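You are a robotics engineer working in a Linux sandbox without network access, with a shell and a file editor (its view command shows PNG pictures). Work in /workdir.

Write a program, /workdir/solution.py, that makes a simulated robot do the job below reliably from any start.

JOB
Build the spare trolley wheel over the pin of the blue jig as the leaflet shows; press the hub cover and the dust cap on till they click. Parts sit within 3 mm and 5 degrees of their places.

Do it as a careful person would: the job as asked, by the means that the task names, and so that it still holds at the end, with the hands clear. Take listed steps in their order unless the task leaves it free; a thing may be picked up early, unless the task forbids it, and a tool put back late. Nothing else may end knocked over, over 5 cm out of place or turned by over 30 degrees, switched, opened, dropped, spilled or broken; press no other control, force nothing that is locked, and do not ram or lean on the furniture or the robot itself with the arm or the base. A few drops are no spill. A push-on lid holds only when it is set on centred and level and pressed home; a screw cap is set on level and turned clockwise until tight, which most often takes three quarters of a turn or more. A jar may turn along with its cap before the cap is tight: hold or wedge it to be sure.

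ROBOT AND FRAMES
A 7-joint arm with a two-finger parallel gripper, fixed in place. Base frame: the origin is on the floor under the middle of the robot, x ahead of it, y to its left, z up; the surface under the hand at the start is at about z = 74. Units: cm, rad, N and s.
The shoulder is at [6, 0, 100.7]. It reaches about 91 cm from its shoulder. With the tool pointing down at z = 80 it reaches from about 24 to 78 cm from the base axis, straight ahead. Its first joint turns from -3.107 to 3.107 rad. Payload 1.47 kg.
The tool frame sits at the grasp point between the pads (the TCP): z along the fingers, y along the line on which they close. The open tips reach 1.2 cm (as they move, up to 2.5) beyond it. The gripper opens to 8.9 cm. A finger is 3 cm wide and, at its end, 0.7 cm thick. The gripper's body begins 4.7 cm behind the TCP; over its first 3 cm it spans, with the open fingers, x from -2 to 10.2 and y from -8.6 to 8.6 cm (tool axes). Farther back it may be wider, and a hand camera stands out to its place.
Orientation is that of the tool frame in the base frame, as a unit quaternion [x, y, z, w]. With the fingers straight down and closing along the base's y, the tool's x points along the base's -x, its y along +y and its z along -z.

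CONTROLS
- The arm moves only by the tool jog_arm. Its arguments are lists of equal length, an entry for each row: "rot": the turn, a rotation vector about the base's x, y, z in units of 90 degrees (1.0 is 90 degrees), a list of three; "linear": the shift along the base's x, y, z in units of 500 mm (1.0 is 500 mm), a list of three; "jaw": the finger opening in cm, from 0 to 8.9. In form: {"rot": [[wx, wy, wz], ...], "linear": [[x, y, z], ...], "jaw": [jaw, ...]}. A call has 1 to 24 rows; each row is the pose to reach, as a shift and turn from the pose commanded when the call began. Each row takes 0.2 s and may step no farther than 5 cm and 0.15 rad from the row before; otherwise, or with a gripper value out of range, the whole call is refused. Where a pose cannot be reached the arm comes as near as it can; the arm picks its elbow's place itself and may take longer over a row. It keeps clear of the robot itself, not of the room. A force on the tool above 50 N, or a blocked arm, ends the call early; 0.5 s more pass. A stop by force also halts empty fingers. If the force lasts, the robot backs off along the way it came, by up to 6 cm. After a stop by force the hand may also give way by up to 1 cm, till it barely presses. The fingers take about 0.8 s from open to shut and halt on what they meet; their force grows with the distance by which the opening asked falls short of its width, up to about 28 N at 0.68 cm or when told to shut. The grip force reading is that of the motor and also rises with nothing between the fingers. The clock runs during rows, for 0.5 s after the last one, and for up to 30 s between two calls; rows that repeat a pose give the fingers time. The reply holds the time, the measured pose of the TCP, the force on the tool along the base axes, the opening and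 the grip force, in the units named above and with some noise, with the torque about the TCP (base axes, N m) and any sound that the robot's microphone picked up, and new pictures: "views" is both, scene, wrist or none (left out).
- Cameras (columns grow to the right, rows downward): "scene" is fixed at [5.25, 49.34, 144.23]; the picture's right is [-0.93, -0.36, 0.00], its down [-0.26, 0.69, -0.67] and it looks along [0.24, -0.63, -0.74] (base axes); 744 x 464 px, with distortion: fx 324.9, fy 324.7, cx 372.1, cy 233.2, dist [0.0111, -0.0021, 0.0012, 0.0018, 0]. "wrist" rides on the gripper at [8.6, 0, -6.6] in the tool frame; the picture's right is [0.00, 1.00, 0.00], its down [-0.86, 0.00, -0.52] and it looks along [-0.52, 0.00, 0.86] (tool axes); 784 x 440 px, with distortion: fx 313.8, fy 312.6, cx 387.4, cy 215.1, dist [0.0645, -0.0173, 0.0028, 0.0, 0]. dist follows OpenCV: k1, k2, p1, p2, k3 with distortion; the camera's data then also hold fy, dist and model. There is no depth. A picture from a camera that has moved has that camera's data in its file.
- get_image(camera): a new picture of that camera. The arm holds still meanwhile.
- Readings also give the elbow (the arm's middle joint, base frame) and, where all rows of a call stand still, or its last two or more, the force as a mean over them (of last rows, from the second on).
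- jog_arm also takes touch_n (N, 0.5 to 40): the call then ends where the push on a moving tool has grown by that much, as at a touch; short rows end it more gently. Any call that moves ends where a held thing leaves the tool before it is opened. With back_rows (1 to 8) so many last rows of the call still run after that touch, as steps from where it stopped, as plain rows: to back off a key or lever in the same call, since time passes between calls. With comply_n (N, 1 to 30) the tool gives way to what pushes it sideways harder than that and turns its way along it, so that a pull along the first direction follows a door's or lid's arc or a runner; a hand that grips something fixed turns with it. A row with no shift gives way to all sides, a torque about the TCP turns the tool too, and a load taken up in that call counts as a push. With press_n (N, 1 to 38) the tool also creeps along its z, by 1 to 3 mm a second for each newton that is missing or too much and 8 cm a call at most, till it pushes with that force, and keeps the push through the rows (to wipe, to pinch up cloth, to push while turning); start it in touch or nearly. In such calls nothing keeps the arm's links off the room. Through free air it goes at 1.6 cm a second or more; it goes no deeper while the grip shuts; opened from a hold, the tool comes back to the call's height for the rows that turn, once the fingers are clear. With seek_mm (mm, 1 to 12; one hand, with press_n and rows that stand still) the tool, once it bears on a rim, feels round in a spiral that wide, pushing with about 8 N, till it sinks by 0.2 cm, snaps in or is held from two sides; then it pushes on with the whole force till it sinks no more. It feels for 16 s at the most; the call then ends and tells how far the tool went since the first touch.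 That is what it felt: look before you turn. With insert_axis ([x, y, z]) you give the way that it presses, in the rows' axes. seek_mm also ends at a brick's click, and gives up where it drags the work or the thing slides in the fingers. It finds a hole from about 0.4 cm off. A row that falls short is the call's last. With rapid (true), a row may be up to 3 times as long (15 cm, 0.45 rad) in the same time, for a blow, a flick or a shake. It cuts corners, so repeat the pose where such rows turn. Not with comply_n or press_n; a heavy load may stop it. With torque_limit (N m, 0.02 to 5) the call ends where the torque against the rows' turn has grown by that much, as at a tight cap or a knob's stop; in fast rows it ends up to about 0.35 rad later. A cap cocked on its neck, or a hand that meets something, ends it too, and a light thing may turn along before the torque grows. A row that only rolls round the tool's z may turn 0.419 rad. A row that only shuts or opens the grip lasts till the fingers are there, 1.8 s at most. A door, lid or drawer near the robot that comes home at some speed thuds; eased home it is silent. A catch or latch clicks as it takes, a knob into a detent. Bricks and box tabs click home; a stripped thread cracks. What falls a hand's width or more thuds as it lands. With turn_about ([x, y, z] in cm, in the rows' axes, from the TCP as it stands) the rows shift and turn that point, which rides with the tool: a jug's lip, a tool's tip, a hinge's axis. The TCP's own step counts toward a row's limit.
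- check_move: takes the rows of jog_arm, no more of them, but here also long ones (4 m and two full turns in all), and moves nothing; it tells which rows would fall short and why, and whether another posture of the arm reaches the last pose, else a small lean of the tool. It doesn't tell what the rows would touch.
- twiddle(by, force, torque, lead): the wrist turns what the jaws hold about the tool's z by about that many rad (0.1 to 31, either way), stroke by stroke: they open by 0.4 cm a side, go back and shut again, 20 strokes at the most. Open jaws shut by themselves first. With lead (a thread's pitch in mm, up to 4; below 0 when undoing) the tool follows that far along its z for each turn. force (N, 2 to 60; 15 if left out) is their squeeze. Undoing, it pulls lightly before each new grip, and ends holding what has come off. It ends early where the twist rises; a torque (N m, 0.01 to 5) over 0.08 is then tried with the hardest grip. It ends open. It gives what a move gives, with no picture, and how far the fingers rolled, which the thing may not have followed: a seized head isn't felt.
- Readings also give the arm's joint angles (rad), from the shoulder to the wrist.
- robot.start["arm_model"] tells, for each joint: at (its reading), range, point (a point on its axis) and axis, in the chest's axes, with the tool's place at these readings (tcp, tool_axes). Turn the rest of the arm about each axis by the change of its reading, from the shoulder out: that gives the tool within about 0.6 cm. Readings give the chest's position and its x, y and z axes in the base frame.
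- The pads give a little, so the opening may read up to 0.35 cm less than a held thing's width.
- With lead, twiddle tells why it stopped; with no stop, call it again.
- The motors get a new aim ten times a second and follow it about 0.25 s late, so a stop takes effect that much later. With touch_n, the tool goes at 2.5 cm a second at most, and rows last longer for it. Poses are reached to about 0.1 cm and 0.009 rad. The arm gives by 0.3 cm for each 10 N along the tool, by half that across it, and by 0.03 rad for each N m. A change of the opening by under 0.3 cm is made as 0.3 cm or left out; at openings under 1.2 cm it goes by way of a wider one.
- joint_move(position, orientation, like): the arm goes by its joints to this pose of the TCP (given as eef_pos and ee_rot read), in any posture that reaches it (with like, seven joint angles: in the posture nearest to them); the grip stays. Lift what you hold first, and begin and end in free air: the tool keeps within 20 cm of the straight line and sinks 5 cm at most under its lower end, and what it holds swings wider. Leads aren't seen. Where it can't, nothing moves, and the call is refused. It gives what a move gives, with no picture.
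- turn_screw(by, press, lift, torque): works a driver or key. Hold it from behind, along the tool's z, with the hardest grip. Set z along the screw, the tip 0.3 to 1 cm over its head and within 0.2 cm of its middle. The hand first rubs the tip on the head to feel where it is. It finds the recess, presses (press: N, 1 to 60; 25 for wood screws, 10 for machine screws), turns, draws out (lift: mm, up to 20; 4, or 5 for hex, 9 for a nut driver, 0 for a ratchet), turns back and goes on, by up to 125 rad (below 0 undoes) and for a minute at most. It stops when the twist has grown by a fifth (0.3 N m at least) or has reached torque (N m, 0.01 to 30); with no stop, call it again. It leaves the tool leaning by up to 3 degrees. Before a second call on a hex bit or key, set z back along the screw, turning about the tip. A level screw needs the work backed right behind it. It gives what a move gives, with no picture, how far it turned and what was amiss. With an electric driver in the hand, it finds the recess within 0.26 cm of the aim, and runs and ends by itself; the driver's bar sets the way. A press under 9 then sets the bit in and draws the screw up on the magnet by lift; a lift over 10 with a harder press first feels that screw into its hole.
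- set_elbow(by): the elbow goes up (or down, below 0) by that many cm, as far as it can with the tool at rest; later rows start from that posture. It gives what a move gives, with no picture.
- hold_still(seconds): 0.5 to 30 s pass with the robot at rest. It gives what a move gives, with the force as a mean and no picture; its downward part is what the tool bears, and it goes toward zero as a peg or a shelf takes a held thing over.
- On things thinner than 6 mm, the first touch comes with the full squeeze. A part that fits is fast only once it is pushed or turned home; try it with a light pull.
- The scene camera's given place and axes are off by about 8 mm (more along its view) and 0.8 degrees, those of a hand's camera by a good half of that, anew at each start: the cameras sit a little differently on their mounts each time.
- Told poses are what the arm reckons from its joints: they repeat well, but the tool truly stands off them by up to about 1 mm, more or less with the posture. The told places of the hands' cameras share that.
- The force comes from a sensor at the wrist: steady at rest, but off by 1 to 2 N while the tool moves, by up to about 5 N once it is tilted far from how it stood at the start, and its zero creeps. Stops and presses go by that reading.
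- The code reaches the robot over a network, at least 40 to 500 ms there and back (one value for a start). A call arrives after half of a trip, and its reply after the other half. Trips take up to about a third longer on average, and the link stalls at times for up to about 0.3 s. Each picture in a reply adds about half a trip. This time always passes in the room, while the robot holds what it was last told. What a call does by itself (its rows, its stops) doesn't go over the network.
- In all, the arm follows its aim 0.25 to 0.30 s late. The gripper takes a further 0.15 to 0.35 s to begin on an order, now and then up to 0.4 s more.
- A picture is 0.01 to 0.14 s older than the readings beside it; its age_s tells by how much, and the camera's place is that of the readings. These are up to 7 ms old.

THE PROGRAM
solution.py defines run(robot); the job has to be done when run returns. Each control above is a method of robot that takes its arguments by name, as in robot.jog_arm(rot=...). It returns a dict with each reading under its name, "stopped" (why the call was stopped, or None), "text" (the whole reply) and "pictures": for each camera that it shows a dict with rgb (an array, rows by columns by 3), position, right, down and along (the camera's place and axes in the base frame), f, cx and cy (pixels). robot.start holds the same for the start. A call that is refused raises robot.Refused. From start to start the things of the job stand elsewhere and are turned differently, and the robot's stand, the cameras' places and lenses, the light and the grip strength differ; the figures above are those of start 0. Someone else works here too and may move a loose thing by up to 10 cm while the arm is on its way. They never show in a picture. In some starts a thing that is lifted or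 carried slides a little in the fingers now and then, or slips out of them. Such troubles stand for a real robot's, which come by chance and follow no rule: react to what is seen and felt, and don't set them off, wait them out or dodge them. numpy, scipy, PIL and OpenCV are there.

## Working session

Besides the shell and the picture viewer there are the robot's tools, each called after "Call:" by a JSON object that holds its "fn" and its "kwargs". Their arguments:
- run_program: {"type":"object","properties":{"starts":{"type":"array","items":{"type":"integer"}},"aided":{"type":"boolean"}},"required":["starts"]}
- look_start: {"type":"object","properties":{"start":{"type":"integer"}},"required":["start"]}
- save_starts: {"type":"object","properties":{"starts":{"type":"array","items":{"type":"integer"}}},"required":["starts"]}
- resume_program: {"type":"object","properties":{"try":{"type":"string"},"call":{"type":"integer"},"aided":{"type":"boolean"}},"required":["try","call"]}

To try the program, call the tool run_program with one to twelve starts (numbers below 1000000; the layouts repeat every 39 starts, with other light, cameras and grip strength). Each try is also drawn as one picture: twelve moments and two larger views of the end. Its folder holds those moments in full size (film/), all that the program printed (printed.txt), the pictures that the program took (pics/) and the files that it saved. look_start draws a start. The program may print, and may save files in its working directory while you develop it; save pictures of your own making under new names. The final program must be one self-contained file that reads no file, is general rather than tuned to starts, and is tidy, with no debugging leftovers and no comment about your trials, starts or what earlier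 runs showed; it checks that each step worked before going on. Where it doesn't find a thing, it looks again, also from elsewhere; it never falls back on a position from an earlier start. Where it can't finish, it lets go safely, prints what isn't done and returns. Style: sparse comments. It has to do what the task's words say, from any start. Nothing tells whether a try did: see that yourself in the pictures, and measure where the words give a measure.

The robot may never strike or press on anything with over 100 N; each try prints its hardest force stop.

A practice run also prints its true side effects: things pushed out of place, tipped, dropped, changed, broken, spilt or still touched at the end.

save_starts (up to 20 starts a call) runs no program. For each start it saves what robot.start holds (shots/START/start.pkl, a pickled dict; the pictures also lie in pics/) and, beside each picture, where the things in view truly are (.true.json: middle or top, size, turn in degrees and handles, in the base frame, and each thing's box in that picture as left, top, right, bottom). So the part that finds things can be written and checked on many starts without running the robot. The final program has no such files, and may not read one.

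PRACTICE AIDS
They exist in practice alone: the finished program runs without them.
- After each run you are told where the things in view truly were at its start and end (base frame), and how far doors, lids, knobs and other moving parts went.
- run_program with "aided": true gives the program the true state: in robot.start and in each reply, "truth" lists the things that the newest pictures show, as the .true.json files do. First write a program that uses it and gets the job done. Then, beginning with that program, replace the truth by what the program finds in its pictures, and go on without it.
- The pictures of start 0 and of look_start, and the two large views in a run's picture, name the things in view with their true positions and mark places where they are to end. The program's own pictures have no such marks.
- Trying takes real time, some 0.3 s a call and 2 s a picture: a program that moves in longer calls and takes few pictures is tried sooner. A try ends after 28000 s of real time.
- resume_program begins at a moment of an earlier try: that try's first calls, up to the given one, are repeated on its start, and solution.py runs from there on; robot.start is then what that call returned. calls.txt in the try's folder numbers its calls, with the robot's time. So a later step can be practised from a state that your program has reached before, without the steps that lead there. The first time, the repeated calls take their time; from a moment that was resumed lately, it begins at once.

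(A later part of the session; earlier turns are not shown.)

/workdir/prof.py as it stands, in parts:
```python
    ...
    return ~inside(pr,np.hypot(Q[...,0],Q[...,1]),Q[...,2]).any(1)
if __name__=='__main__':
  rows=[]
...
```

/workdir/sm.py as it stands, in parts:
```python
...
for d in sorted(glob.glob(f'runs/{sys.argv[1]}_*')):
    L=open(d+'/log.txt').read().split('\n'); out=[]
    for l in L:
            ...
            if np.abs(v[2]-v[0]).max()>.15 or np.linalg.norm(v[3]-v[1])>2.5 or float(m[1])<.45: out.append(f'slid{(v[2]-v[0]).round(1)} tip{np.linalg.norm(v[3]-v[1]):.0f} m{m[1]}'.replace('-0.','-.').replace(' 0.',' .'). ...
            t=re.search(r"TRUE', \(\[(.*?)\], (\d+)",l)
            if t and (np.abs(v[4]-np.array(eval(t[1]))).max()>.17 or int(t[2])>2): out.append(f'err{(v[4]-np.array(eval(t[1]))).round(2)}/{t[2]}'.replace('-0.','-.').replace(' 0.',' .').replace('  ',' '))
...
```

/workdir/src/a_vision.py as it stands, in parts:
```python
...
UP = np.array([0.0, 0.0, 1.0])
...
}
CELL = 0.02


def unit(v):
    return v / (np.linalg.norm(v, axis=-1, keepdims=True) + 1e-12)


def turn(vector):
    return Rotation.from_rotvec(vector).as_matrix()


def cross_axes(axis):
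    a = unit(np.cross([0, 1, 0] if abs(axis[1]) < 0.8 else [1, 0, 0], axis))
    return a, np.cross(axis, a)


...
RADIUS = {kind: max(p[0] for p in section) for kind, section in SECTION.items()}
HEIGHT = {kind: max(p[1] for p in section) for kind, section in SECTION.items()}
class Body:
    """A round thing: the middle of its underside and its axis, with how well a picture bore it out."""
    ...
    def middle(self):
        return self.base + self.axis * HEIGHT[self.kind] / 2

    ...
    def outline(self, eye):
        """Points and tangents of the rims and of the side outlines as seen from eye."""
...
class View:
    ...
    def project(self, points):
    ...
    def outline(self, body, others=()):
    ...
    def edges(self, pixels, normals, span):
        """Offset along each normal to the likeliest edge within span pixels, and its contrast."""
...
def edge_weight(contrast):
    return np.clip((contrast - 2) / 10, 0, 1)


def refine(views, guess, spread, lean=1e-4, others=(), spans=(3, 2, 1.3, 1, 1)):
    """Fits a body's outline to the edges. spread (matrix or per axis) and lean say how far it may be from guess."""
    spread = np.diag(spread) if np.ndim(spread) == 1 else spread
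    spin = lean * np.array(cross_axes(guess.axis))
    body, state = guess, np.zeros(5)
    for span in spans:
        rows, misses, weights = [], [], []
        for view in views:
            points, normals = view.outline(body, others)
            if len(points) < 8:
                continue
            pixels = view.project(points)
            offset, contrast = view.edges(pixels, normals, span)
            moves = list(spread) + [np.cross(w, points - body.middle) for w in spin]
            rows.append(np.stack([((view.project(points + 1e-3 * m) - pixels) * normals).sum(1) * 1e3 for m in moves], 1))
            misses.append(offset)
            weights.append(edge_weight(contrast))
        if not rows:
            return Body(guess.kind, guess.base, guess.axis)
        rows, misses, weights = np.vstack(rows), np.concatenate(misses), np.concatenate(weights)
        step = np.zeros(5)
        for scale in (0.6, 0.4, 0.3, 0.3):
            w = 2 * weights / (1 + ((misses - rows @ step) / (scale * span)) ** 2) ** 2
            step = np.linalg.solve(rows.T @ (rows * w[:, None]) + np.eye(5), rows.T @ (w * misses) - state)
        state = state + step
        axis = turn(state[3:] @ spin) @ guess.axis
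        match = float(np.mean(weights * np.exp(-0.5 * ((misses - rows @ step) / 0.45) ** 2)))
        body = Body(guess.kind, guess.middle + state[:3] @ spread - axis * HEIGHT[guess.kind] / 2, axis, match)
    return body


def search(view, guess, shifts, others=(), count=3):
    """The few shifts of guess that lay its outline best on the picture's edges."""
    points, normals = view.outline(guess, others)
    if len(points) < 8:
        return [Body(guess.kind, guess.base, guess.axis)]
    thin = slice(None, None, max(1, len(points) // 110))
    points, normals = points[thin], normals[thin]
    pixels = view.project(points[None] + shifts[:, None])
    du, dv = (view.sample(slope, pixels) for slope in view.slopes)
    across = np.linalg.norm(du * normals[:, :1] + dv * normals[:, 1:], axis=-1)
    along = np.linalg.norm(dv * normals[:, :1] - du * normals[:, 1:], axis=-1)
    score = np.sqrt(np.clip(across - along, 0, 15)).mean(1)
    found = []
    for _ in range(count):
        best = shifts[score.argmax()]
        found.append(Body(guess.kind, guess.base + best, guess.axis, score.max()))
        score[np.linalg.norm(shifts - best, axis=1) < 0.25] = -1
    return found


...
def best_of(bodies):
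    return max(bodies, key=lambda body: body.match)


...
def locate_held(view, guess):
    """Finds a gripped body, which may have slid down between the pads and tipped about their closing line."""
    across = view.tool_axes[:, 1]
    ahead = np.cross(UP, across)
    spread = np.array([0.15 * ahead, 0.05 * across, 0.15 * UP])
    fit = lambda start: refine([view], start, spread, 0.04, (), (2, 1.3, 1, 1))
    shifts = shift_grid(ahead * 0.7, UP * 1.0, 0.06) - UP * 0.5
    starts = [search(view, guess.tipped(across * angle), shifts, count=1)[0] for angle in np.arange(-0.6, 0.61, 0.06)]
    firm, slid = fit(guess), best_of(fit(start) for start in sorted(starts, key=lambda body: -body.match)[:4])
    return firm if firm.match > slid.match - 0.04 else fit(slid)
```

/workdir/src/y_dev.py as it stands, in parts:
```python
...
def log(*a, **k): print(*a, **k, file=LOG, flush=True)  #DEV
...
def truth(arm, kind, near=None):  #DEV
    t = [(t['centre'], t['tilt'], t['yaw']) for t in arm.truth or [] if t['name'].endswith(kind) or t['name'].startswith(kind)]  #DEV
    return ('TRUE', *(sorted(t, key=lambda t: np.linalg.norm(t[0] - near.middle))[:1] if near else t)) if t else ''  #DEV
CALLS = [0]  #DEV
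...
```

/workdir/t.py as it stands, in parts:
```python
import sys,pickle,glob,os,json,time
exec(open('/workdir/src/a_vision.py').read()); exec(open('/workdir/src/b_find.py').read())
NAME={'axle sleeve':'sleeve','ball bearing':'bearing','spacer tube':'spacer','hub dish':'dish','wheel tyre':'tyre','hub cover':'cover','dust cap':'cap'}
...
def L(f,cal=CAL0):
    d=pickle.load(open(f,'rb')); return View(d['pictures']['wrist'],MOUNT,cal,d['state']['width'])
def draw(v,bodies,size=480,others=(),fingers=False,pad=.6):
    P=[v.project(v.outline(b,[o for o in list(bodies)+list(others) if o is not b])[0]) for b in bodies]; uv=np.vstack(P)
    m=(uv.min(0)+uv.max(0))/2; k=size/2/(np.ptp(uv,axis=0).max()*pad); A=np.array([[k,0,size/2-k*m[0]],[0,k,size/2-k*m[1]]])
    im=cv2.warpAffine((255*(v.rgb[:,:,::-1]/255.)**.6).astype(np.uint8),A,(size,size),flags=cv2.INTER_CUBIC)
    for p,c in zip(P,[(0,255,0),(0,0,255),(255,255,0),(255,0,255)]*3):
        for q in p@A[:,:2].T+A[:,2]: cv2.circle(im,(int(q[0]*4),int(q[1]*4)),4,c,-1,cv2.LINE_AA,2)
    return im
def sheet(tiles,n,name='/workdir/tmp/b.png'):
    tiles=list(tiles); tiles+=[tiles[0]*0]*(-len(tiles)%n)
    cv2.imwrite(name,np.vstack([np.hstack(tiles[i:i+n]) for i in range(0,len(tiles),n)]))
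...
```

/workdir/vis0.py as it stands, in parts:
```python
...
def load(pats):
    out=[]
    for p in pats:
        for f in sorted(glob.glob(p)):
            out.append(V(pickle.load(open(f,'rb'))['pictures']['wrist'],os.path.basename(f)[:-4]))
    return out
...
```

Call:
{"fn": "run_program", "kwargs": {"starts": [117,119,121,122,123], "aided": true}}

```text
start 117: the program ran to its end; ended at 237 s after 164 calls; force stops 0; side effects: none; picture: runs/019_start117/film.png
truly, at the start (base frame, cm): axle sleeve middle [76.4, 20.3, 77.7], turned -87.0 degrees; ball bearing middle [58.7, 31.6, 74.5], turned -143.0 degrees; spacer tube middle [42.4, 3.2, 75.3], turned 119.0 degrees; hub dish middle [74.7, 33.7, 75.5], turned -94.0 degrees; wheel tyre middle [45.8, 29.7, 75.2], turned 98.0 degrees; ball bearing middle [64.7, 29.1, 74.5], turned -161.0 degrees; hub cover middle [45.6, 12.8, 75.3], turned -167.0 degrees; dust cap middle [67.5, 10.7, 74.6], turned 67.0 degrees
truly, at the end (base frame, cm): axle sleeve middle [71.6, 20.5, 76.5], turned -98.0 degrees; ball bearing middle [58.7, 31.6, 74.5], turned -143.0 degrees; spacer tube middle [29.9, 5.5, 75.3], turned 87.0 degrees; hub dish middle [68.8, 25.7, 75.8], turned -78.0 degrees; wheel tyre middle [48.4, 27.9, 75.2], turned 97.0 degrees; ball bearing middle [63.5, 26.7, 74.5], turned -165.0 degrees; hub cover middle [48.1, 14.2, 75.3], turned -168.0 degrees; dust cap middle [66.6, 14.6, 74.6], turned 64.0 degrees; peg block middle [76.4, 20.3, 75.3], turned -87.0 degrees; wheel leaflet middle [91.4, 21.0, 87.3], turned -90.0 degrees; retaining ring middle [60.2, 53.0, 74.6], turned 90.0 degrees; retaining ring middle [53.0, 53.3, 74.6], turned 90.0 degrees; thumb nut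 middle [67.2, 53.2, 74.8], turned 90.0 degrees; cable carton middle [49.5, -10.8, 74.8], turned -93.0 degrees; thumb nut middle [74.0, 52.8, 74.8], turned 90.0 degrees
truly, parts that move: flat brown box left back ear turns from 90 (shut) to 0 (open) degrees: 0 at the start, 0 to 0 on the way, 0 at the end; flat brown box left lid wing turns from 90 (shut) to 0 (open) degrees: 0 at the start, 0 to 0 on the way, 0 at the end; flat brown box left side turns from 90 (shut) to 0 (open) degrees: 0 at the start, 0 to 0 on the way, 0 at the end; flat brown box left front ear turns from 90 (shut) to 0 (open) degrees: -0 at the start, -0 to -0 on the way, -0 at the end; flat brown box front wall turns from 90 (shut) to 0 (open) degrees: -0 at the start, -0 to -0 on the way, -0 at the end; flat brown box lid flap turns from 90 (shut) to 0 (open) degrees: 0 at the start, 0 to 0 on the way, 0 at the end

start 119: the program ran to its end; ended at 253 s after 166 calls; force stops 0; side effects: none; picture: runs/019_start119/film.png
truly, at the start (base frame, cm): axle sleeve middle [81.0, -7.6, 77.7], turned -107.0 degrees; ball bearing middle [83.6, -18.5, 74.5], turned 119.0 degrees; spacer tube middle [70.8, -2.5, 75.3], turned -50.0 degrees; hub dish middle [70.1, 20.4, 75.5], turned -12.0 degrees; wheel tyre middle [55.3, 24.1, 75.2], turned -176.0 degrees; ball bearing middle [76.6, 1.0, 74.5], turned -26.0 degrees; hub cover middle [56.1, -2.4, 75.3], turned 136.0 degrees; dust cap middle [50.2, 11.8, 74.6], turned 67.0 degrees; retaining ring middle [58.0, 38.3, 74.6], turned 90.0 degrees; retaining ring middle [57.5, 45.5, 74.6], turned 90.0 degrees; retaining ring middle [65.2, 38.0, 74.6], turned 90.0 degrees; retaining ring middle [64.8, 45.3, 74.6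], turned 90.0 degrees
truly, at the end (base frame, cm): axle sleeve middle [73.8, -3.3, 74.6], turned -115.0 degrees; ball bearing middle [83.6, -18.5, 74.5], turned 119.0 degrees; spacer tube middle [74.8, -7.9, 74.9], turned 13.0 degrees; hub dish middle [68.5, 16.9, 75.5], turned -5.0 degrees; wheel tyre middle [57.2, 19.5, 75.2], turned 157.0 degrees; ball bearing middle [70.2, 2.2, 74.5], turned 1.0 degrees; hub cover middle [58.4, 1.1, 75.3], turned 163.0 degrees; dust cap middle [52.0, 10.5, 74.6], turned 69.0 degrees; retaining ring middle [65.2, 38.0, 74.6], turned 90.0 degrees; retaining ring middle [58.0, 38.3, 74.6], turned 90.0 degrees; peg block middle [81.0, -7.6, 75.3], turned -108.0 degrees; thumb nut middle [72.2, 38.2, 74.8], turned 90.0 degrees; wheel leaflet middle [96.3, 7.6, 87.3], turned -90.0 degrees; thumb nut middle [79.0, 37.8, 74.8], turned 90.0 degrees; retaining ring middle [64.8, 45.3, 74.6], turned 90.0 degrees; retaining ring middle [57.5, 45.5, 74.6], turned 90.0 degrees
truly, parts that move: flat brown box left back ear turns from 90 (shut) to 0 (open) degrees: 0 at the start, 0 to 0 on the way, 0 at the end; flat brown box left lid wing turns from 90 (shut) to 0 (open) degrees: 0 at the start, 0 to 0 on the way, 0 at the end; flat brown box left side turns from 90 (shut) to 0 (open) degrees: 0 at the start, 0 to 0 on the way, 0 at the end; flat brown box left front ear turns from 90 (shut) to 0 (open) degrees: -0 at the start, -0 to -0 on the way, -0 at the end; flat brown box lid flap turns from 90 (shut) to 0 (open) degrees: 0 at the start, 0 to 0 on the way, 0 at the end; flat brown box lid turns from 90 (shut) to 0 (open) degrees: -0 at the start, -0 to -0 on the way, -0 at the end

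start 121: the program ran to its end; ended at 205 s after 162 calls; force stops 0; side effects: none; picture: runs/019_start121/film.png
truly, at the start (base frame, cm): axle sleeve middle [68.6, 16.4, 77.7], turned -99.0 degrees; ball bearing middle [45.6, 29.4, 74.5], turned -40.0 degrees; spacer tube middle [58.6, 15.0, 75.3], turned 151.0 degrees; hub dish middle [66.7, 39.1, 75.5], turned -98.0 degrees; wheel tyre middle [52.5, 43.5, 75.2], turned -90.0 degrees; ball bearing middle [35.9, 32.8, 74.5], turned 5.0 degrees; hub cover middle [45.2, 8.0, 75.3], turned -29.0 degrees; dust cap middle [69.3, 7.3, 74.6], turned -159.0 degrees; cable carton middle [44.5, -5.8, 74.8], turned -93.0 degrees; flat brown box left back ear middle [47.0, -13.8, 74.1], turned to 0.0 degrees (shut 90.0, open 0.0); flat brown box left side middle [37.8, -13.8, 74.1], turned to 0.0 degrees (shut 90.0, open 0.0); ink carton middle [31.0, -5.6, 74.9], turned -86.0 degrees; flat brown box left lid wing middle [56.0, -14.9, 74.1], turned to 0.0 degrees (shut 90.0, open 0.0); flat brown box left front ear middle [28.6, -13.8, 74.1], turned to -0.0 degrees (shut 90.0, open 0.0); flat brown box back wall middle [47.0, -26.0, 74.1], turned to -0.0 degrees (shut 90.0, open 0.0); flat brown box middle [37.8, -26.0, 74.1], turned -90.0 degrees
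truly, at the end (base frame, cm): axle sleeve middle [63.9, 19.3, 74.6], turned -105.0 degrees; ball bearing middle [50.1, 26.2, 74.5], turned -49.0 degrees; spacer tube middle [57.7, 9.2, 75.3], turned 141.0 degrees; hub dish middle [63.1, 37.9, 75.5], turned -101.0 degrees; wheel tyre middle [48.6, 38.8, 75.2], turned -86.0 degrees; ball bearing middle [35.9, 32.8, 74.5], turned 5.0 degrees; hub cover middle [46.8, 10.7, 75.3], turned -25.0 degrees; dust cap middle [68.5, 9.2, 74.6], turned -160.0 degrees; peg block middle [68.6, 16.4, 75.3], turned -99.0 degrees; wheel leaflet middle [86.9, 29.0, 87.3], turned -89.0 degrees; retaining ring middle [55.2, 58.0, 74.6], turned 90.0 degrees; retaining ring middle [48.0, 58.3, 74.6], turned 90.0 degrees; thumb nut middle [62.2, 58.2, 74.8], turned 90.0 degrees; thumb nut middle [69.0, 57.8, 74.8], turned 90.0 degrees; cable carton middle [44.5, -5.8, 74.8], turned -93.0 degrees; retaining ring middle [54.8, 65.3, 74.6], turned 90.0 degrees
truly, parts that move: flat brown box left back ear turns from 90 (shut) to 0 (open) degrees: 0 at the start, 0 to 0 on the way, 0 at the end; flat brown box left side turns from 90 (shut) to 0 (open) degrees: 0 at the start, 0 to 0 on the way, 0 at the end; flat brown box left lid wing turns from 90 (shut) to 0 (open) degrees: 0 at the start, 0 to 0 on the way, 0 at the end; flat brown box left front ear turns from 90 (shut) to 0 (open) degrees: -0 at the start, -0 to -0 on the way, -0 at the end; flat brown box back wall turns from 90 (shut) to 0 (open) degrees: -0 at the start, -0 to -0 on the way, -0 at the end; flat brown box lid turns from 90 (shut) to 0 (open) degrees: -0 at the start, -0 to -0 on the way, -0 at the end; flat brown box lid flap turns from 90 (shut) to 0 (open) degrees: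 0 at the start, 0 to 0 on the way, 0 at the end

start 122: the program ran to its end; ended at 261 s after 158 calls; force stops 0; side effects: none; picture: runs/019_start122/film.png
truly, at the start (base frame, cm): axle sleeve middle [71.7, -4.9, 77.7], turned -93.0 degrees; ball bearing middle [73.1, 9.3, 74.5], turned 54.0 degrees; spacer tube middle [46.3, -1.9, 75.3], turned -114.0 degrees; hub dish middle [61.8, 26.5, 75.5], turned -156.0 degrees; wheel tyre middle [35.3, 15.8, 75.2], turned 29.0 degrees; ball bearing middle [65.2, 10.7, 74.5], turned 125.0 degrees; hub cover middle [56.4, -7.5, 75.3], turned 105.0 degrees; dust cap middle [62.2, -19.1, 74.6], turned -143.0 degrees; retaining ring middle [48.0, 38.3, 74.6], turned 90.0 degrees; retaining ring middle [47.5, 45.5, 74.6], turned 90.0 degrees; retaining ring middle [55.2, 38.0, 74.6], turned 90.0 degrees; retaining ring middle [54.8, 45.3, 74.6], turned 90.0 degrees; thumb nut middle [62.2, 38.2, 74.8], turned 90.0 degrees; retaining ring middle [62.0, 45.4, 74.6], turned 90.0 degrees; thumb nut middle [69.0, 37.8, 74.8], turned 90.0 degrees; steel ball middle [69.5, 45.3, 75.9], turned 90.0 degrees
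truly, at the end (base frame, cm): axle sleeve middle [61.8, 0.1, 74.6], turned -103.0 degrees; ball bearing middle [67.7, 8.4, 74.5], turned 49.0 degrees; spacer tube middle [39.7, -0.5, 75.3], turned -46.0 degrees; hub dish middle [48.0, 16.6, 75.5], turned 2.0 degrees; wheel tyre middle [35.3, 13.9, 75.2], turned 25.0 degrees; ball bearing middle [65.2, 10.7, 74.5], turned 125.0 degrees; hub cover middle [61.6, -5.5, 75.3], turned -150.0 degrees; dust cap middle [64.5, -17.4, 74.6], turned -97.0 degrees; retaining ring middle [55.2, 38.0, 74.6], turned 90.0 degrees; retaining ring middle [48.0, 38.3, 74.6], turned 90.0 degrees; thumb nut middle [62.2, 38.2, 74.8], turned 90.0 degrees; peg block middle [71.7, -4.9, 75.3], turned -93.0 degrees; thumb nut middle [69.0, 37.8, 74.8], turned 90.0 degrees; wheel leaflet middle [86.9, 2.5, 87.3], turned -90.0 degrees; retaining ring middle [54.8, 45.3, 74.6], turned 90.0 degrees; retaining ring middle [47.5, 45.5, 74.6], turned 90.0 degrees
truly, parts that move: flat brown box left back ear turns from 90 (shut) to 0 (open) degrees: 0 at the start, 0 to 0 on the way, 0 at the end; flat brown box left lid wing turns from 90 (shut) to 0 (open) degrees: 0 at the start, 0 to 0 on the way, 0 at the end; flat brown box left side turns from 90 (shut) to 0 (open) degrees: 0 at the start, 0 to 0 on the way, 0 at the end; flat brown box left front ear turns from 90 (shut) to 0 (open) degrees: -0 at the start, -0 to -0 on the way, -0 at the end; flat brown box lid flap turns from 90 (shut) to 0 (open) degrees: 0 at the start, 0 to 0 on the way, 0 at the end; flat brown box lid turns from 90 (shut) to 0 (open) degrees: -0 at the start, -0 to -0 on the way, -0 at the end; flat brown box back wall turns from 90 (shut) to 0 (open) degrees: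 -0 at the start, -0 to -0 on the way, -0 at the end

start 123: the program ran to its end; ended at 233 s after 162 calls; force stops 0; side effects: none; picture: runs/019_start123/film.png
truly, at the start (base frame, cm): axle sleeve middle [73.2, 7.1, 77.7], turned -103.0 degrees; ball bearing middle [72.5, 15.8, 74.5], turned 7.0 degrees; spacer tube middle [82.6, -8.2, 75.3], turned 43.0 degrees; hub dish middle [72.2, 27.5, 75.5], turned -87.0 degrees; wheel tyre middle [42.1, 26.4, 75.2], turned -158.0 degrees; ball bearing middle [56.5, 41.8, 74.5], turned -95.0 degrees; hub cover middle [45.3, 2.6, 75.3], turned 148.0 degrees; dust cap middle [58.5, 2.3, 74.6], turned -18.0 degrees; flat brown box left side middle [42.8, -23.8, 74.1], turned to 0.0 degrees (shut 90.0, open 0.0); flat brown box left back ear middle [52.0, -23.8, 74.1], turned to 0.0 degrees (shut 90.0, open 0.0); cable carton middle [49.5, -15.8, 74.8], turned -93.0 degrees; flat brown box middle [42.8, -36.0, 74.1], turned -90.0 degrees; flat brown box left front ear middle [33.6, -23.8, 74.1], turned to -0.0 degrees (shut 90.0, open 0.0); ink carton middle [36.0, -15.6, 74.9], turned -86.0 degrees; flat brown box back wall middle [52.0, -36.0, 74.1], turned to -0.0 degrees (shut 90.0, open 0.0); flat brown box front wall middle [33.7, -36.0, 74.1], turned to -0.0 degrees (shut 90.0, open 0.0)
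truly, at the end (base frame, cm): axle sleeve middle [67.8, 10.8, 74.6], turned -113.0 degrees; ball bearing middle [66.5, 15.0, 74.5], turned 22.0 degrees; spacer tube middle [79.5, 7.3, 74.9], turned 28.0 degrees; hub dish middle [72.5, 26.3, 75.5], turned -81.0 degrees; wheel tyre middle [40.1, 26.5, 75.2], turned -164.0 degrees; ball bearing middle [56.5, 41.8, 74.5], turned -95.0 degrees; hub cover middle [50.7, 9.2, 76.0], turned 146.0 degrees; dust cap middle [57.1, 8.7, 74.6], turned -16.0 degrees; peg block middle [73.2, 7.1, 75.3], turned -103.0 degrees; wheel leaflet middle [91.4, 16.0, 87.3], turned -90.0 degrees; retaining ring middle [60.2, 48.0, 74.6], turned 90.0 degrees; retaining ring middle [53.0, 48.3, 74.6], turned 90.0 degrees; thumb nut middle [67.2, 48.2, 74.8], turned 90.0 degrees; thumb nut middle [74.0, 47.8, 74.8], turned 90.0 degrees; retaining ring middle [59.8, 55.3, 74.6], turned 90.0 degrees; cable carton middle [49.5, -15.8, 74.8], turned -93.0 degrees
truly, parts that move: flat brown box left side turns from 90 (shut) to 0 (open) degrees: 0 at the start, 0 to 0 on the way, 0 at the end; flat brown box left back ear turns from 90 (shut) to 0 (open) degrees: 0 at the start, 0 to 0 on the way, 0 at the end; flat brown box left front ear turns from 90 (shut) to 0 (open) degrees: -0 at the start, -0 to -0 on the way, -0 at the end; flat brown box back wall turns from 90 (shut) to 0 (open) degrees: -0 at the start, -0 to -0 on the way, -0 at the end; flat brown box front wall turns from 90 (shut) to 0 (open) degrees: -0 at the start, -0 to -0 on the way, -0 at the end; flat brown box left lid wing turns from 90 (shut) to 0 (open) degrees: 0 at the start, 0 to 0 on the way, 0 at the end; flat brown box lid flap turns from 90 (shut) to 0 (open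) degrees: 0 at the start, 0 to 0 on the way, 0 at the end; flat brown box lid turns from 90 (shut) to 0 (open) degrees: -0 at the start, -0 to -0 on the way, -0 at the end
```

```bash
cd /workdir && grep -h DROP runs/019_*/log.txt | sed "s/('TRUE', //" | cut -c6-; cat > e8.py <<'E'
exec(open('t.py').read())
import re
def drops(pat='019_*'):
    for d in sorted(glob.glob('runs/'+pat)):
        for l in open(d+'/log.txt'):
            if l.startswith('DROP'):
                w=l.split(); t=re.search(r"\(\[(.*?)\], (\d+)",l)
                yield d,w[1],int(w[2]),np.array([float(w[3]),float(w[4]),74]),np.array([float(w[5]),float(w[6]),74]),(np.array(eval(t[1])),int(t[2])) if t else None
def V(d,i):
    f=f'{d}/v{i:03d}.pkl'; return L(f,pickle.load(open(f,'rb'))['cal'])
if __name__=='__main__':
  tiles=[]
  for d,k,i,drop,pin,t in drops():
    if t and t[1]>3:
        for j in (0,2):
            v=V(d,i+j); c=v.project(t[0]); s=int(np.linalg.norm(v.project(t[0]+[0,max(4.5,RADIUS[k]+2),0])-c))
            im=cv2.getRectSubPix(v.rgb[...,::-1].astype(np.uint8),(2*s,2*s),(float(c[0]),float(c[1]))); im=cv2.resize(im,(220,220),interpolation=cv2.INTER_CUBIC); cv2.putText(im,f'{k} {t[1]}',(3,14),0,.5,(0,255,0)); tiles.append(im)
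  sheet(tiles,6)
E
python e8.py
```

```text
sleeve 13 66.87 20.48 60.49 21.0 ([71.6, 20.5, 76.5], 0, -98.0))
spacer 18 49.75 11.59 60.49 21.0 ([29.9, 5.5, 75.3], 180, 87.0))
bearing 23 61.52 24.67 60.49 21.0 ([63.5, 26.7, 74.5], 0, -165.0))
cap 28 62.48 15.72 60.49 21.0 ([66.6, 14.6, 74.6], 0, 64.0))
cover 33 51.11 15.99 60.49 21.0 ([48.1, 14.2, 75.3], 0, -168.0))
tyre 38 52.57 23.93 60.49 21.0 ([48.4, 27.9, 75.2], 0, 97.0))
dish 43 61.4 23.73 60.49 21.0 ([68.8, 25.7, 75.8], 7, -78.0))
sleeve 13 72.41 -1.26 65.48 5.99 ([73.8, -3.0, 74.6], 90, -118.0))
spacer 18 67.41 1.24 65.48 5.99 ([74.8, -7.9, 74.9], 90, 13.0))
bearing 23 67.19 4.05 65.48 5.99 ([70.2, 2.2, 74.5], 0, 1.0))
cap 28 56.19 8.67 65.48 5.99 ([52.0, 10.5, 74.6], 0, 69.0))
cover 33 59.54 2.95 65.48 5.99 ([58.4, 1.1, 75.3], 0, 163.0))
tyre 38 59.71 14.46 65.48 5.99 ([57.3, 19.5, 75.2], 0, 157.0))
dish 43 65.45 12.35 65.48 5.99 ([68.5, 16.9, 75.5], 0, -5.0))
sleeve 13 62.91 21.1 55.6 25.98 ([63.9, 19.3, 74.6], 90, -105.0))
spacer 18 54.76 21.32 55.6 25.98 ([50.8, 10.0, 75.3], 0, 166.0))
bearing 23 50.44 26.13 55.6 25.98 ([50.1, 26.2, 74.5], 0, -49.0))
cap 28 61.33 15.41 55.6 25.98 ([68.5, 9.2, 74.6], 0, -160.0))
cover 33 48.08 15.41 55.6 25.98 ([46.8, 10.7, 75.3], 0, -25.0))
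tyre 38 51.78 32.01 55.6 25.98 ([48.6, 38.8, 75.2], 0, -86.0))
dish 43 58.5 31.01 55.6 25.98 ([63.1, 37.9, 75.5], 0, -101.0))
sleeve 13 60.59 1.31 55.5 6.03 ([61.7, -0.7, 74.6], 90, -103.0))
spacer 18 49.68 2.46 55.5 6.03 ([39.7, -0.5, 75.3], 180, -46.0))
bearing 23 62.26 7.44 55.5 6.03 ([65.2, 10.7, 74.5], 0, 125.0))
cap 28 56.99 -6.82 55.5 6.03 ([64.5, -17.4, 74.6], 180, -97.0))
cover 33 53.89 -0.17 55.5 6.03 ([61.6, -5.5, 75.3], 0, -150.0))
tyre 38 44.43 9.5 55.5 6.03 ([35.3, 13.9, 75.2], 0, 25.0))
dish 43 54.86 14.09 55.5 6.03 ([48.0, 16.6, 75.5], 180, 2.0))
sleeve 13 62.97 12.83 60.46 16.03 ([67.8, 10.8, 74.6], 90, -113.0))
spacer 18 66.57 7.81 60.46 16.03 ([79.5, 7.3, 74.9], 90, 28.0))
bearing 23 63.14 15.37 60.46 16.03 ([66.5, 15.0, 74.5], 0, 22.0))
cap 28 57.21 10.33 60.46 16.03 ([56.8, 8.7, 74.6], 0, -16.0))
cover 33 51.97 10.8 60.46 16.03 ([50.7, 9.2, 76.0], 9, 146.0))
tyre 38 48.99 20.98 60.46 16.03 ([40.1, 26.5, 75.2], 0, -164.0))
dish 43 64.69 21.69 60.46 16.03 ([72.5, 26.3, 75.5], 0, -81.0))
```

View /workdir/tmp/b.png

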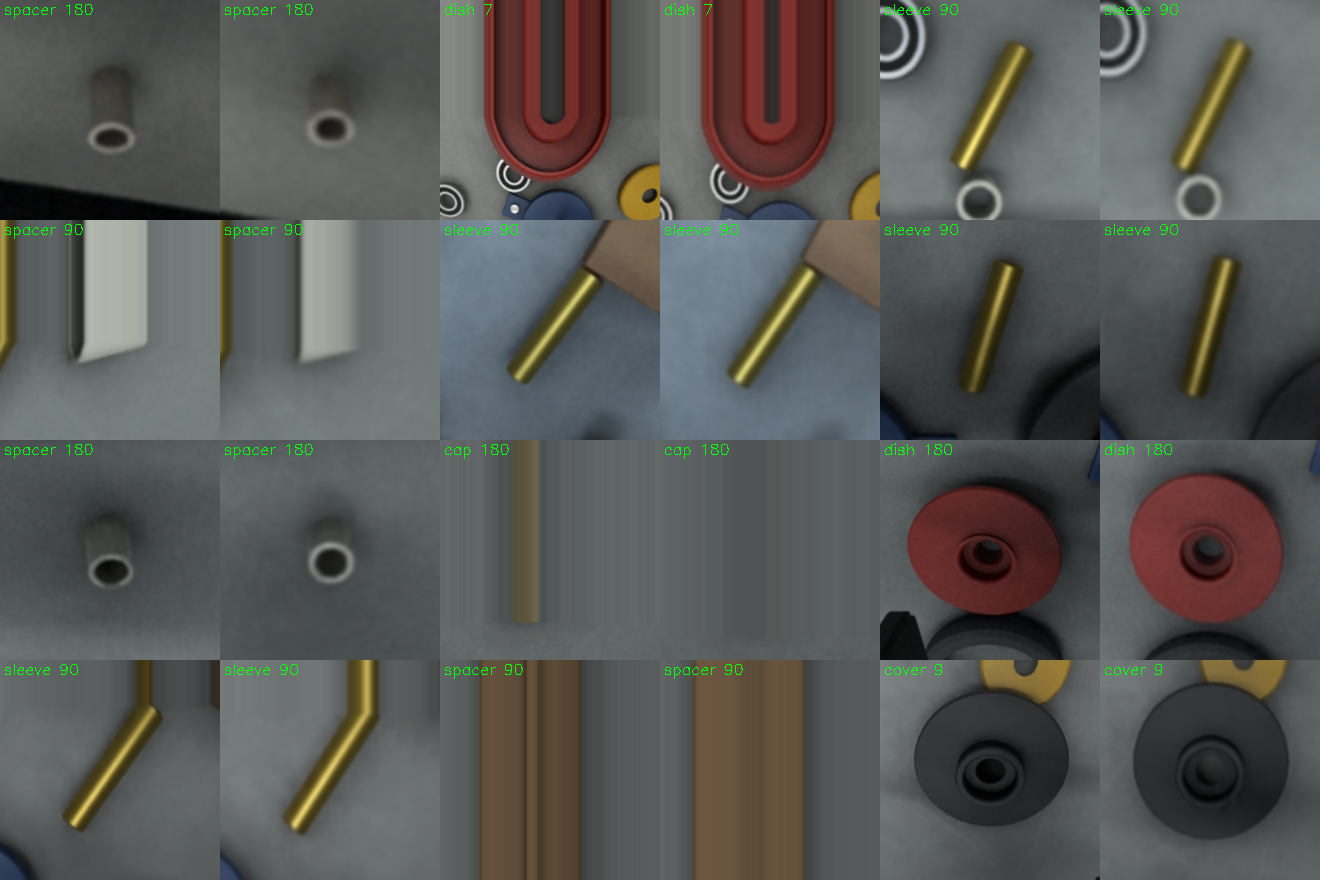

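```bash
cd /workdir && python - <<'E'
import re,glob,numpy as np,collections
T=collections.defaultdict(list);F=collections.defaultdict(list);H=collections.defaultdict(list)
for f in glob.glob('runs/01[789]_*/log.txt'):
    L=open(f).read().split('\n')
    for i,l in enumerate(L):
        if l.startswith('close'):
            sc=eval(re.search(r'\[.*?\]',l)[0]); fs=re.findall(r'(\w+) \[([-\d. ]+)\] ax .*? m ([\d.]+)',l)
            for j,(k,p,m) in enumerate(fs): (T if j==0 else F)[k].append((sc[j],float(m)))
        if l.startswith('hover'): H[l.split()[1]].append(float(re.search(r' m (\S+)',l)[1]))
for k in T: print(k,'first',sorted(T[k],key=sum)[:6],'\n   other',sorted(F[k],key=sum)[-5:],'\n   hover',sorted(H[k])[:8])
E
```

```text
sleeve first [(0.38, 0.27), (0.34, 0.47), (0.35, 0.49), (0.35, 0.51), (0.42, 0.47), (0.35, 0.54)] 
   other [(0.27, 0.33)] 
   hover [0.32, 0.32, 0.32, 0.33, 0.34, 0.39, 0.42, 0.5]
spacer first [(0.36, 0.42), (0.22, 0.65), (0.46, 0.46), (0.26, 0.74), (0.35, 0.65), (0.4, 0.61)] 
   other [(0.22, 0.36), (0.2, 0.38), (0.21, 0.38), (0.31, 0.3), (0.22, 0.4)] 
   hover [0.01, 0.01, 0.29, 0.4, 0.4, 0.45, 0.46, 0.51]
bearing first [(0.36, 0.19), (0.5, 0.39), (0.51, 0.48), (0.62, 0.42), (0.55, 0.5), (0.61, 0.45)] 
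   other [(0.56, 0.58), (0.54, 0.69), (0.66, 0.6), (0.63, 0.79), (0.67, 0.76)] 
   hover [0.42, 0.48, 0.48, 0.49, 0.5, 0.51, 0.52, 0.59]
cap first [(0.56, 0.61), (0.63, 0.57), (0.53, 0.69), (0.67, 0.6), (0.69, 0.62), (0.65, 0.69)] 
   other [] 
   hover [0.04, 0.57, 0.6, 0.62, 0.63, 0.63, 0.63, 0.63]
cover first [(0.46, 0.46), (0.47, 0.57), (0.55, 0.56), (0.56, 0.56), (0.53, 0.6), (0.56, 0.59)] 
   other [] 
   hover [0.48, 0.48, 0.5, 0.5, 0.51, 0.54, 0.55, 0.55]
tyre first [(0.24, 0.14), (0.3, 0.14), (0.32, 0.14), (0.55, 0.57), (0.53, 0.63), (0.55, 0.62)] 
   other [(0.21, 0.1), (0.22, 0.1), (0.22, 0.1), (0.23, 0.1), (0.23, 0.1)] 
   hover [0.52, 0.57, 0.57, 0.58, 0.58, 0.58, 0.59, 0.59]
dish first [(0.53, 0.62), (0.53, 0.64), (0.61, 0.6), (0.56, 0.66), (0.57, 0.69), (0.59, 0.68)] 
   other [] 
   hover [0.58, 0.6, 0.62, 0.65, 0.66, 0.67, 0.67, 0.67]
```

```bash
cd /workdir && python - <<'E'
p='src/a_vision.py'; s=open(p).read()
a=s.index('def refine('); b=s.index('def search(')
s=s[:a]+'''def refine(views, guess, spread, lean=1e-4, others=(), spans=(3, 2, 1.3, 1, 1)):
    """Fits a body's outline to the edges. spread (matrix or per axis) and lean say how far it may be from guess."""
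    spread = np.diag(spread) if np.ndim(spread) == 1 else spread
    spin = lean * np.array(cross_axes(guess.axis))
    body, state = guess, np.zeros(5)
    for span in spans:
        rows, misses, weights = [], [], []
        for view in views:
            points, normals = view.outline(body, others)
            if len(points) < 8:
                continue
            pixels = view.project(points)
            offset, contrast = view.edges(pixels, normals, span)
            # The last move swells the outline: blur makes small things look larger or smaller, not nearer.
            swell = SWELL * unit(np.cross(body.axis, np.cross(points - body.base, body.axis)))
            moves = [*spread, *(np.cross(w, points - body.middle) for w in spin), swell]
            rows.append(np.stack([((view.project(points + 1e-3 * m) - pixels) * normals).sum(1) * 1e3 for m in moves], 1))
            misses.append(offset)
            weights.append(edge_weight(contrast))
        if not rows:
            return Body(guess.kind, guess.base, guess.axis)
        rows, misses, weights = np.vstack(rows), np.concatenate(misses), np.concatenate(weights)
        step = np.zeros(6)
        for scale in (0.6, 0.4, 0.3, 0.3):
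            w = 2 * weights / (1 + ((misses - rows @ step) / (scale * span)) ** 2) ** 2
            step = np.linalg.solve(rows.T @ (rows * w[:, None]) + np.eye(6), rows.T @ (w * misses) - np.r_[state, 0])
        state = state + step[:5]
        axis = turn(state[3:] @ spin) @ guess.axis
        match = float(np.mean(weights * np.exp(-0.5 * ((misses - rows @ step) / 0.45) ** 2)))
        body = Body(guess.kind, guess.middle + state[:3] @ spread - axis * HEIGHT[guess.kind] / 2, axis, match)
    return body


'''+s[b:]
s=s.replace("CELL = 0.02\n","CELL = 0.02\nSWELL = 0.015\nAHEAD = 0.15\n").replace("[0.15 * ahead, 0.05 * across","[AHEAD * ahead, 0.05 * across")
open(p,'w').write(s)
E
cat > e9.py <<'E'
exec(open('e8.py').read().split("if __name__")[0])
import collections
STEPS = [('sleeve', 0), ('bearing', 0), ('spacer', 1.0), ('dish', 0), ('tyre', 0.7), ('cover', 2.03), ('bearing', 3.61), ('cap', 3.65)]
def records(pat,what):
    for d in sorted(glob.glob('runs/'+pat)):
        n=-1; last=None
        for l in open(d+'/log.txt'):
            if l.startswith('cal'): pin=np.array(re.search(r'jig \[(.*?)\]',l)[1].split(),float)
            if l.startswith('  picture'): i=int(l.split()[1])
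            if l.startswith('STEP') and l.split()[2]=='0': n+=1
            if l.startswith(what):
                t=re.search(r"TRUE', \(\[(.*?)\], (\d+)",l); v=[np.array(x.split(),float) for x in re.findall(r'\[([-\d. ]+)\]',l)]
                ax=np.radians(v[1]); g=Body(STEPS[n][0],v[0],[*ax,np.sqrt(1-ax@ax)])
                yield d,i,n,pin,[Body('jig',pin)]+[Body(k,[*pin[:2],75.2+z]) for k,z in STEPS[:n]],g,(np.array(eval(t[1])),int(t[2])) if t else None
if __name__=='__main__':
  R=[r for r in records('018_*','sight') if r[-1]]; Vs=[V(r[0],r[1]) for r in R]
  for SWELL,AHEAD in ((1e-5,.15),(.015,.15),(.015,.05),(.03,.03)):
    E=collections.defaultdict(list)
    for (d,i,n,pin,stack,g,t),v in zip(R,Vs):
        tp=np.array([round(pin[0]-.5)+.5,round(pin[1])])
        s=refine([v],g,np.array([AHEAD*np.cross(UP,v.tool_axes[:,1]),.05*v.tool_axes[:,1],.15*UP]),.04,(),(2,1.3,1,1))
        M=[refine([v],b,(.1,.1,.01),1e-4,[s]+[o for o in stack if o is not b]) for b in stack]
        A=np.array([np.cross(UP,v.tool_axes[:,1])[:2],v.tool_axes[:2,1]])
        e=[A@((s.middle[:2]-m[:2])-(t[0][:2]-tp)) for m in (pin,M[:2][-1].base,best_of(M[-2:]).base)]
        E[g.kind].append(np.r_[e[0],e[1],e[2],s.middle[2]-t[0][2],s.match,M[:2][-1].match])
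    print(SWELL,AHEAD)
    for k,e in E.items(): e=np.array(e); print(f'{k:8}',(100*e.mean(0)).round().astype(int),(100*e.std(0)).round().astype(int)[:7],'max',(100*abs(e[:,2:4]).max()).round(),e[:,-2:].min(0))
E
python e9.py
```

```text
1e-05 0.15
sleeve   [-11   3 -13   3 -13   3 -10  65  60] [14  5 13  4 13  4  7] max 51.0 [0.54  0.507]
bearing  [-4  3 -4  2 -4  2 -2 76 62] [4 3 6 4 7 7 4] max 14.0 [0.637 0.488]
spacer   [-6  2 -6  3 -5  3 -8 57 51] [4 3 6 3 6 3 3] max 17.0 [0.411 0.41 ]
dish     [ 1  2 -2  3 -5  3  1 68 56] [2 3 3 3 6 4 4] max 7.0 [0.62  0.425]
tyre     [ 4 10  6  9 -3 10  6 27 51] [7 6 8 5 8 7 5] max 17.0 [0.168 0.43 ]
cover    [ 2  1 -4  2 -4  1  1 53 52] [3 3 4 3 8 5 5] max 12.0 [0.341 0.438]
cap      [ 5  3  5  4  6  3  1 60 52] [5 3 6 4 9 2 5] max 15.0 [0.512 0.437]
0.015 0.15
sleeve   [-10   3 -12   3 -12   3  -9  67  60] [14  5 13  4 13  4  8] max 53.0 [0.549 0.505]
bearing  [-4  3 -4  2 -5  2 -2 77 65] [4 3 6 4 7 7 4] max 13.0 [0.649 0.51 ]
spacer   [-4  2 -4  2 -3  4 -6 59 53] [4 3 5 3 5 3 3] max 16.0 [0.426 0.42 ]
dish     [ 1  2 -3  3 -6  3  1 69 55] [3 3 5 2 5 4 4] max 12.0 [0.619 0.439]
tyre     [ 4 10  5  9 -4 10  6 28 52] [7 6 7 5 7 7 5] max 15.0 [0.163 0.432]
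cover    [ 1  1 -4  2 -3  0  1 53 52] [3 3 4 3 8 5 5] max 12.0 [0.348 0.437]
cap      [ 3  3  2  3  4  3 -1 63 52] [5 3 6 4 9 3 6] max 15.0 [0.566 0.461]
0.015 0.05
sleeve   [-7  3 -9  3 -9  3 -6 65 60] [14  5 14  4 14  4  8] max 52.0 [0.512 0.505]
bearing  [-1  3 -1  2 -2  2  0 76 65] [4 3 5 4 6 7 4] max 10.0 [0.587 0.51 ]
spacer   [-2  2 -2  3 -1  4 -3 57 53] [4 3 5 3 6 3 3] max 15.0 [0.401 0.42 ]
dish     [ 1  2 -2  3 -6  3  1 69 55] [3 3 5 2 5 4 4] max 13.0 [0.62  0.439]
tyre     [ 4 10  5  9 -3 10  6 27 53] [7 6 7 5 8 7 5] max 15.0 [0.163 0.431]
cover    [ 2  1 -4  2 -3  0  1 53 52] [3 3 4 3 7 5 5] max 12.0 [0.338 0.437]
cap      [ 6  3  5  3  7  3  1 60 52] [6 3 7 4 9 2 5] max 15.0 [0.536 0.461]
0.03 0.03
sleeve   [-7  3 -8  3 -8  3 -6 67 60] [14  5 14  4 14  4  9] max 52.0 [0.52  0.506]
bearing  [ 0  3 -1  2 -1  2  1 75 66] [4 3 5 4 6 7 4] max 10.0 [0.584 0.509]
spacer   [-1  2 -1  2  0  4 -3 59 53] [4 3 5 3 6 3 4] max 15.0 [0.407 0.422]
dish     [ 1  2 -2  3 -5  2  1 68 55] [3 2 5 2 6 4 4] max 14.0 [0.612 0.435]
tyre     [ 4 10  5  9 -3 10  7 27 52] [7 6 9 5 8 7 5] max 21.0 [0.187 0.315]
cover    [ 3  1 -3  2 -2  1  2 53 53] [4 2 4 3 7 5 5] max 12.0 [0.324 0.42 ]
cap      [ 7  3  6  3  8  3  2 58 52] [ 6  3  7  4 10  3  5] max 14.0 [0.451 0.466]
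```

```bash
cd /workdir && cat > e10.py <<'E'
exec(open('e9.py').read().split("if __name__")[0].replace("exec(open('e8.py').read().split(\"",""),globals()) if 0 else None
E
sed -i "s/^if __name__=='__main__':/if sys.argv[0]=='e9.py':/" e9.py; sed -i "s/^if __name__=='__main__':/if sys.argv[0]=='e8.py':/" e8.py; sed -i '1s/.*/exec(open("e8.py").read())/' e9.py
cat > e10.py <<'E'
exec(open('e9.py').read())
AHEAD=.05; tiles=[]
for d,i,n,pin,stack,g,t in records('01[78]_*','sight'):
    if g.kind not in('sleeve','tyre'): continue
    v=V(d,i); s=locate_held(v,g); A=np.array([np.cross(UP,v.tool_axes[:,1]),v.tool_axes[:,1],UP])
    print(d[-6:],g.kind,'guess err',A@(g.middle-t[0]),'seen err',A@(s.middle-t[0]),'tilt',round(np.degrees(s.tilt)),t[1],round(s.match,2),'side',np.sign((g.base-v.tool)@A[1]),v.opening)
    if g.kind=='sleeve': tiles.append(draw(v,[s],300,pad=.8))
sheet(tiles,6)
E
python e10.py | sort -k2,2 -s; grep -A1 -m1 "^close" runs/018_start{81,94,103}/log.txt | grep close;  grep -m1 "^hover" runs/018_start{81,94,103}/log.txt
```

```text
tart41 sleeve guess err [-0.039 -0.011  0.02 ] seen err [-0.049  0.015  0.081] tilt 1 0 0.59 side -1.0 1.18
tart45 sleeve guess err [ 0.081  0.008 -0.03 ] seen err [ 0.066  0.008 -0.   ] tilt 1 0 0.71 side -1.0 1.15
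tart58 sleeve guess err [-0.122 -0.017  0.05 ] seen err [-0.122 -0.007  0.027] tilt 1 0 0.66 side -1.0 1.15
tart59 sleeve guess err [ 0.02  -0.047 -0.01 ] seen err [ 0.019 -0.072  0.015] tilt 0 0 0.72 side 1.0 1.2
art103 sleeve guess err [ 0.017 -0.006 -0.07 ] seen err [-0.001 -0.002 -0.013] tilt 1 0 0.74 side -1.0 1.19
art104 sleeve guess err [ 0.048  0.021 -0.07 ] seen err [ 0.037  0.002 -0.051] tilt 1 0 0.51 side 1.0 1.19
art107 sleeve guess err [ 0.014  0.048 -0.01 ] seen err [-0.001  0.084  0.009] tilt 1 0 0.73 side -1.0 1.19
art112 sleeve guess err [-0.02   0.083 -0.03 ] seen err [-0.136  0.071 -0.196] tilt 1 0 0.58 side 1.0 1.19
tart79 sleeve guess err [-0.018 -0.065 -0.05 ] seen err [-0.034 -0.053 -0.044] tilt 1 0 0.79 side 1.0 1.15
tart81 sleeve guess err [ 0.091  0.036 -0.05 ] seen err [-0.215  0.045 -0.383] tilt 1 0 0.73 side -1.0 1.2
tart85 sleeve guess err [-0.072 -0.001  0.02 ] seen err [-0.072 -0.025 -0.027] tilt 0 0 0.62 side 1.0 1.21
tart94 sleeve guess err [ 0.081 -0.015 -0.04 ] seen err [-0.176 -0.023 -0.197] tilt 2 0 0.71 side -1.0 1.2
tart94 sleeve guess err [-0.42  -0.091 -0.32 ] seen err [-0.422 -0.104 -0.318] tilt 0 4 0.7 side -1.0 1.2
tart95 sleeve guess err [-0.04   0.068 -0.06 ] seen err [-0.044  0.071 -0.052] tilt 1 0 0.64 side 1.0 1.16
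tart96 sleeve guess err [-0.073  0.019 -0.08 ] seen err [-0.444  0.011 -0.411] tilt 2 0 0.75 side 1.0 1.19
tart97 sleeve guess err [-0.01   0.119 -0.06 ] seen err [ 0.002  0.129 -0.11 ] tilt 0 0 0.58 side 1.0 1.16
tart41 tyre guess err [ 0.04   0.148 -0.03 ] seen err [-0.011  0.038  0.028] tilt 0 0 0.54 side 1.0 1.86
tart45 tyre guess err [0.002 0.113 0.06 ] seen err [ 0.054 -0.01   0.032] tilt 0 0 0.61 side 1.0 1.87
tart58 tyre guess err [0.024 0.167 0.12 ] seen err [-0.017  0.052  0.075] tilt 1 0 0.56 side 1.0 1.89
tart59 tyre guess err [0.657 0.317 1.05 ] seen err [0.474 0.336 1.006] tilt 18 19 0.16 side 1.0 2.08
tart59 tyre guess err [ 1.796  0.026 -0.25 ] seen err [ 1.119  0.031 -0.305] tilt 21 47 0.11 side 1.0 1.59
art103 tyre guess err [0.173 0.085 0.02 ] seen err [ 0.028 -0.02   0.047] tilt 1 0 0.57 side 1.0 1.87
art104 tyre guess err [ 0.079  0.106 -0.02 ] seen err [ 0.047 -0.063 -0.014] tilt 0 0 0.57 side 1.0 1.88
art107 tyre guess err [0.133 0.165 0.09 ] seen err [0.021 0.058 0.042] tilt 0 0 0.56 side 1.0 1.88
art112 tyre guess err [0.016 0.203 0.04 ] seen err [0.025 0.063 0.005] tilt 0 0 0.53 side 1.0 1.87
tart79 tyre guess err [0.086 0.07  0.02 ] seen err [ 0.052 -0.038  0.042] tilt 0 0 0.58 side 1.0 1.89
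tart81 tyre guess err [0.162 0.088 0.07 ] seen err [0.054 0.019 0.086] tilt 0 0 0.54 side 1.0 1.88
tart85 tyre guess err [-0.029  0.146  0.1  ] seen err [-0.039 -0.009  0.09 ] tilt 0 0 0.56 side 1.0 1.89
tart94 tyre guess err [0.135 0.126 0.12 ] seen err [ 0.119 -0.027  0.17 ] tilt 0 0 0.54 side 1.0 1.88
tart95 tyre guess err [0.169 0.183 0.05 ] seen err [0.071 0.089 0.051] tilt 0 0 0.52 side 1.0 1.89
tart96 tyre guess err [-0.14   0.203  0.08 ] seen err [-0.065  0.062  0.045] tilt 0 0 0.52 side 1.0 1.87
tart97 tyre guess err [0.011 0.175 0.03 ] seen err [-0.048  0.068  0.009] tilt 0 0 0.54 side 1.0 1.92
runs/018_start81/log.txt:close [0.35, 0.11, 0.06] sleeve [75.56  3.32 75.2 ] ax [0. 0.] m 0.49
runs/018_start94/log.txt:close [0.45, 0.1, 0.09] sleeve [68.68 10.87 75.19] ax [ 0. -0.] m 0.68
runs/018_start103/log.txt:close [0.5, 0.07, 0.06] sleeve [68.79 -5.19 75.19] ax [0. 0.] m 0.72
runs/018_start81/log.txt:hover sleeve [75.54  3.35 75.18] ax [0. 0.] m 0.64 lean 0.10 ('TRUE', ([75.5, 3.3, 77.7], 0, -112.0))
runs/018_start94/log.txt:hover sleeve [68.6  10.98 75.19] ax [ 0. -0.] m 0.74 lean 0.00 ('TRUE', ([68.6, 10.9, 77.7], 0, -104.0))
runs/018_start103/log.txt:hover sleeve [68.77 -5.21 75.17] ax [ 0. -0.] m 0.74 lean 0.00 ('TRUE', ([68.7, -5.3, 77.7], 0, -70.0))
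```

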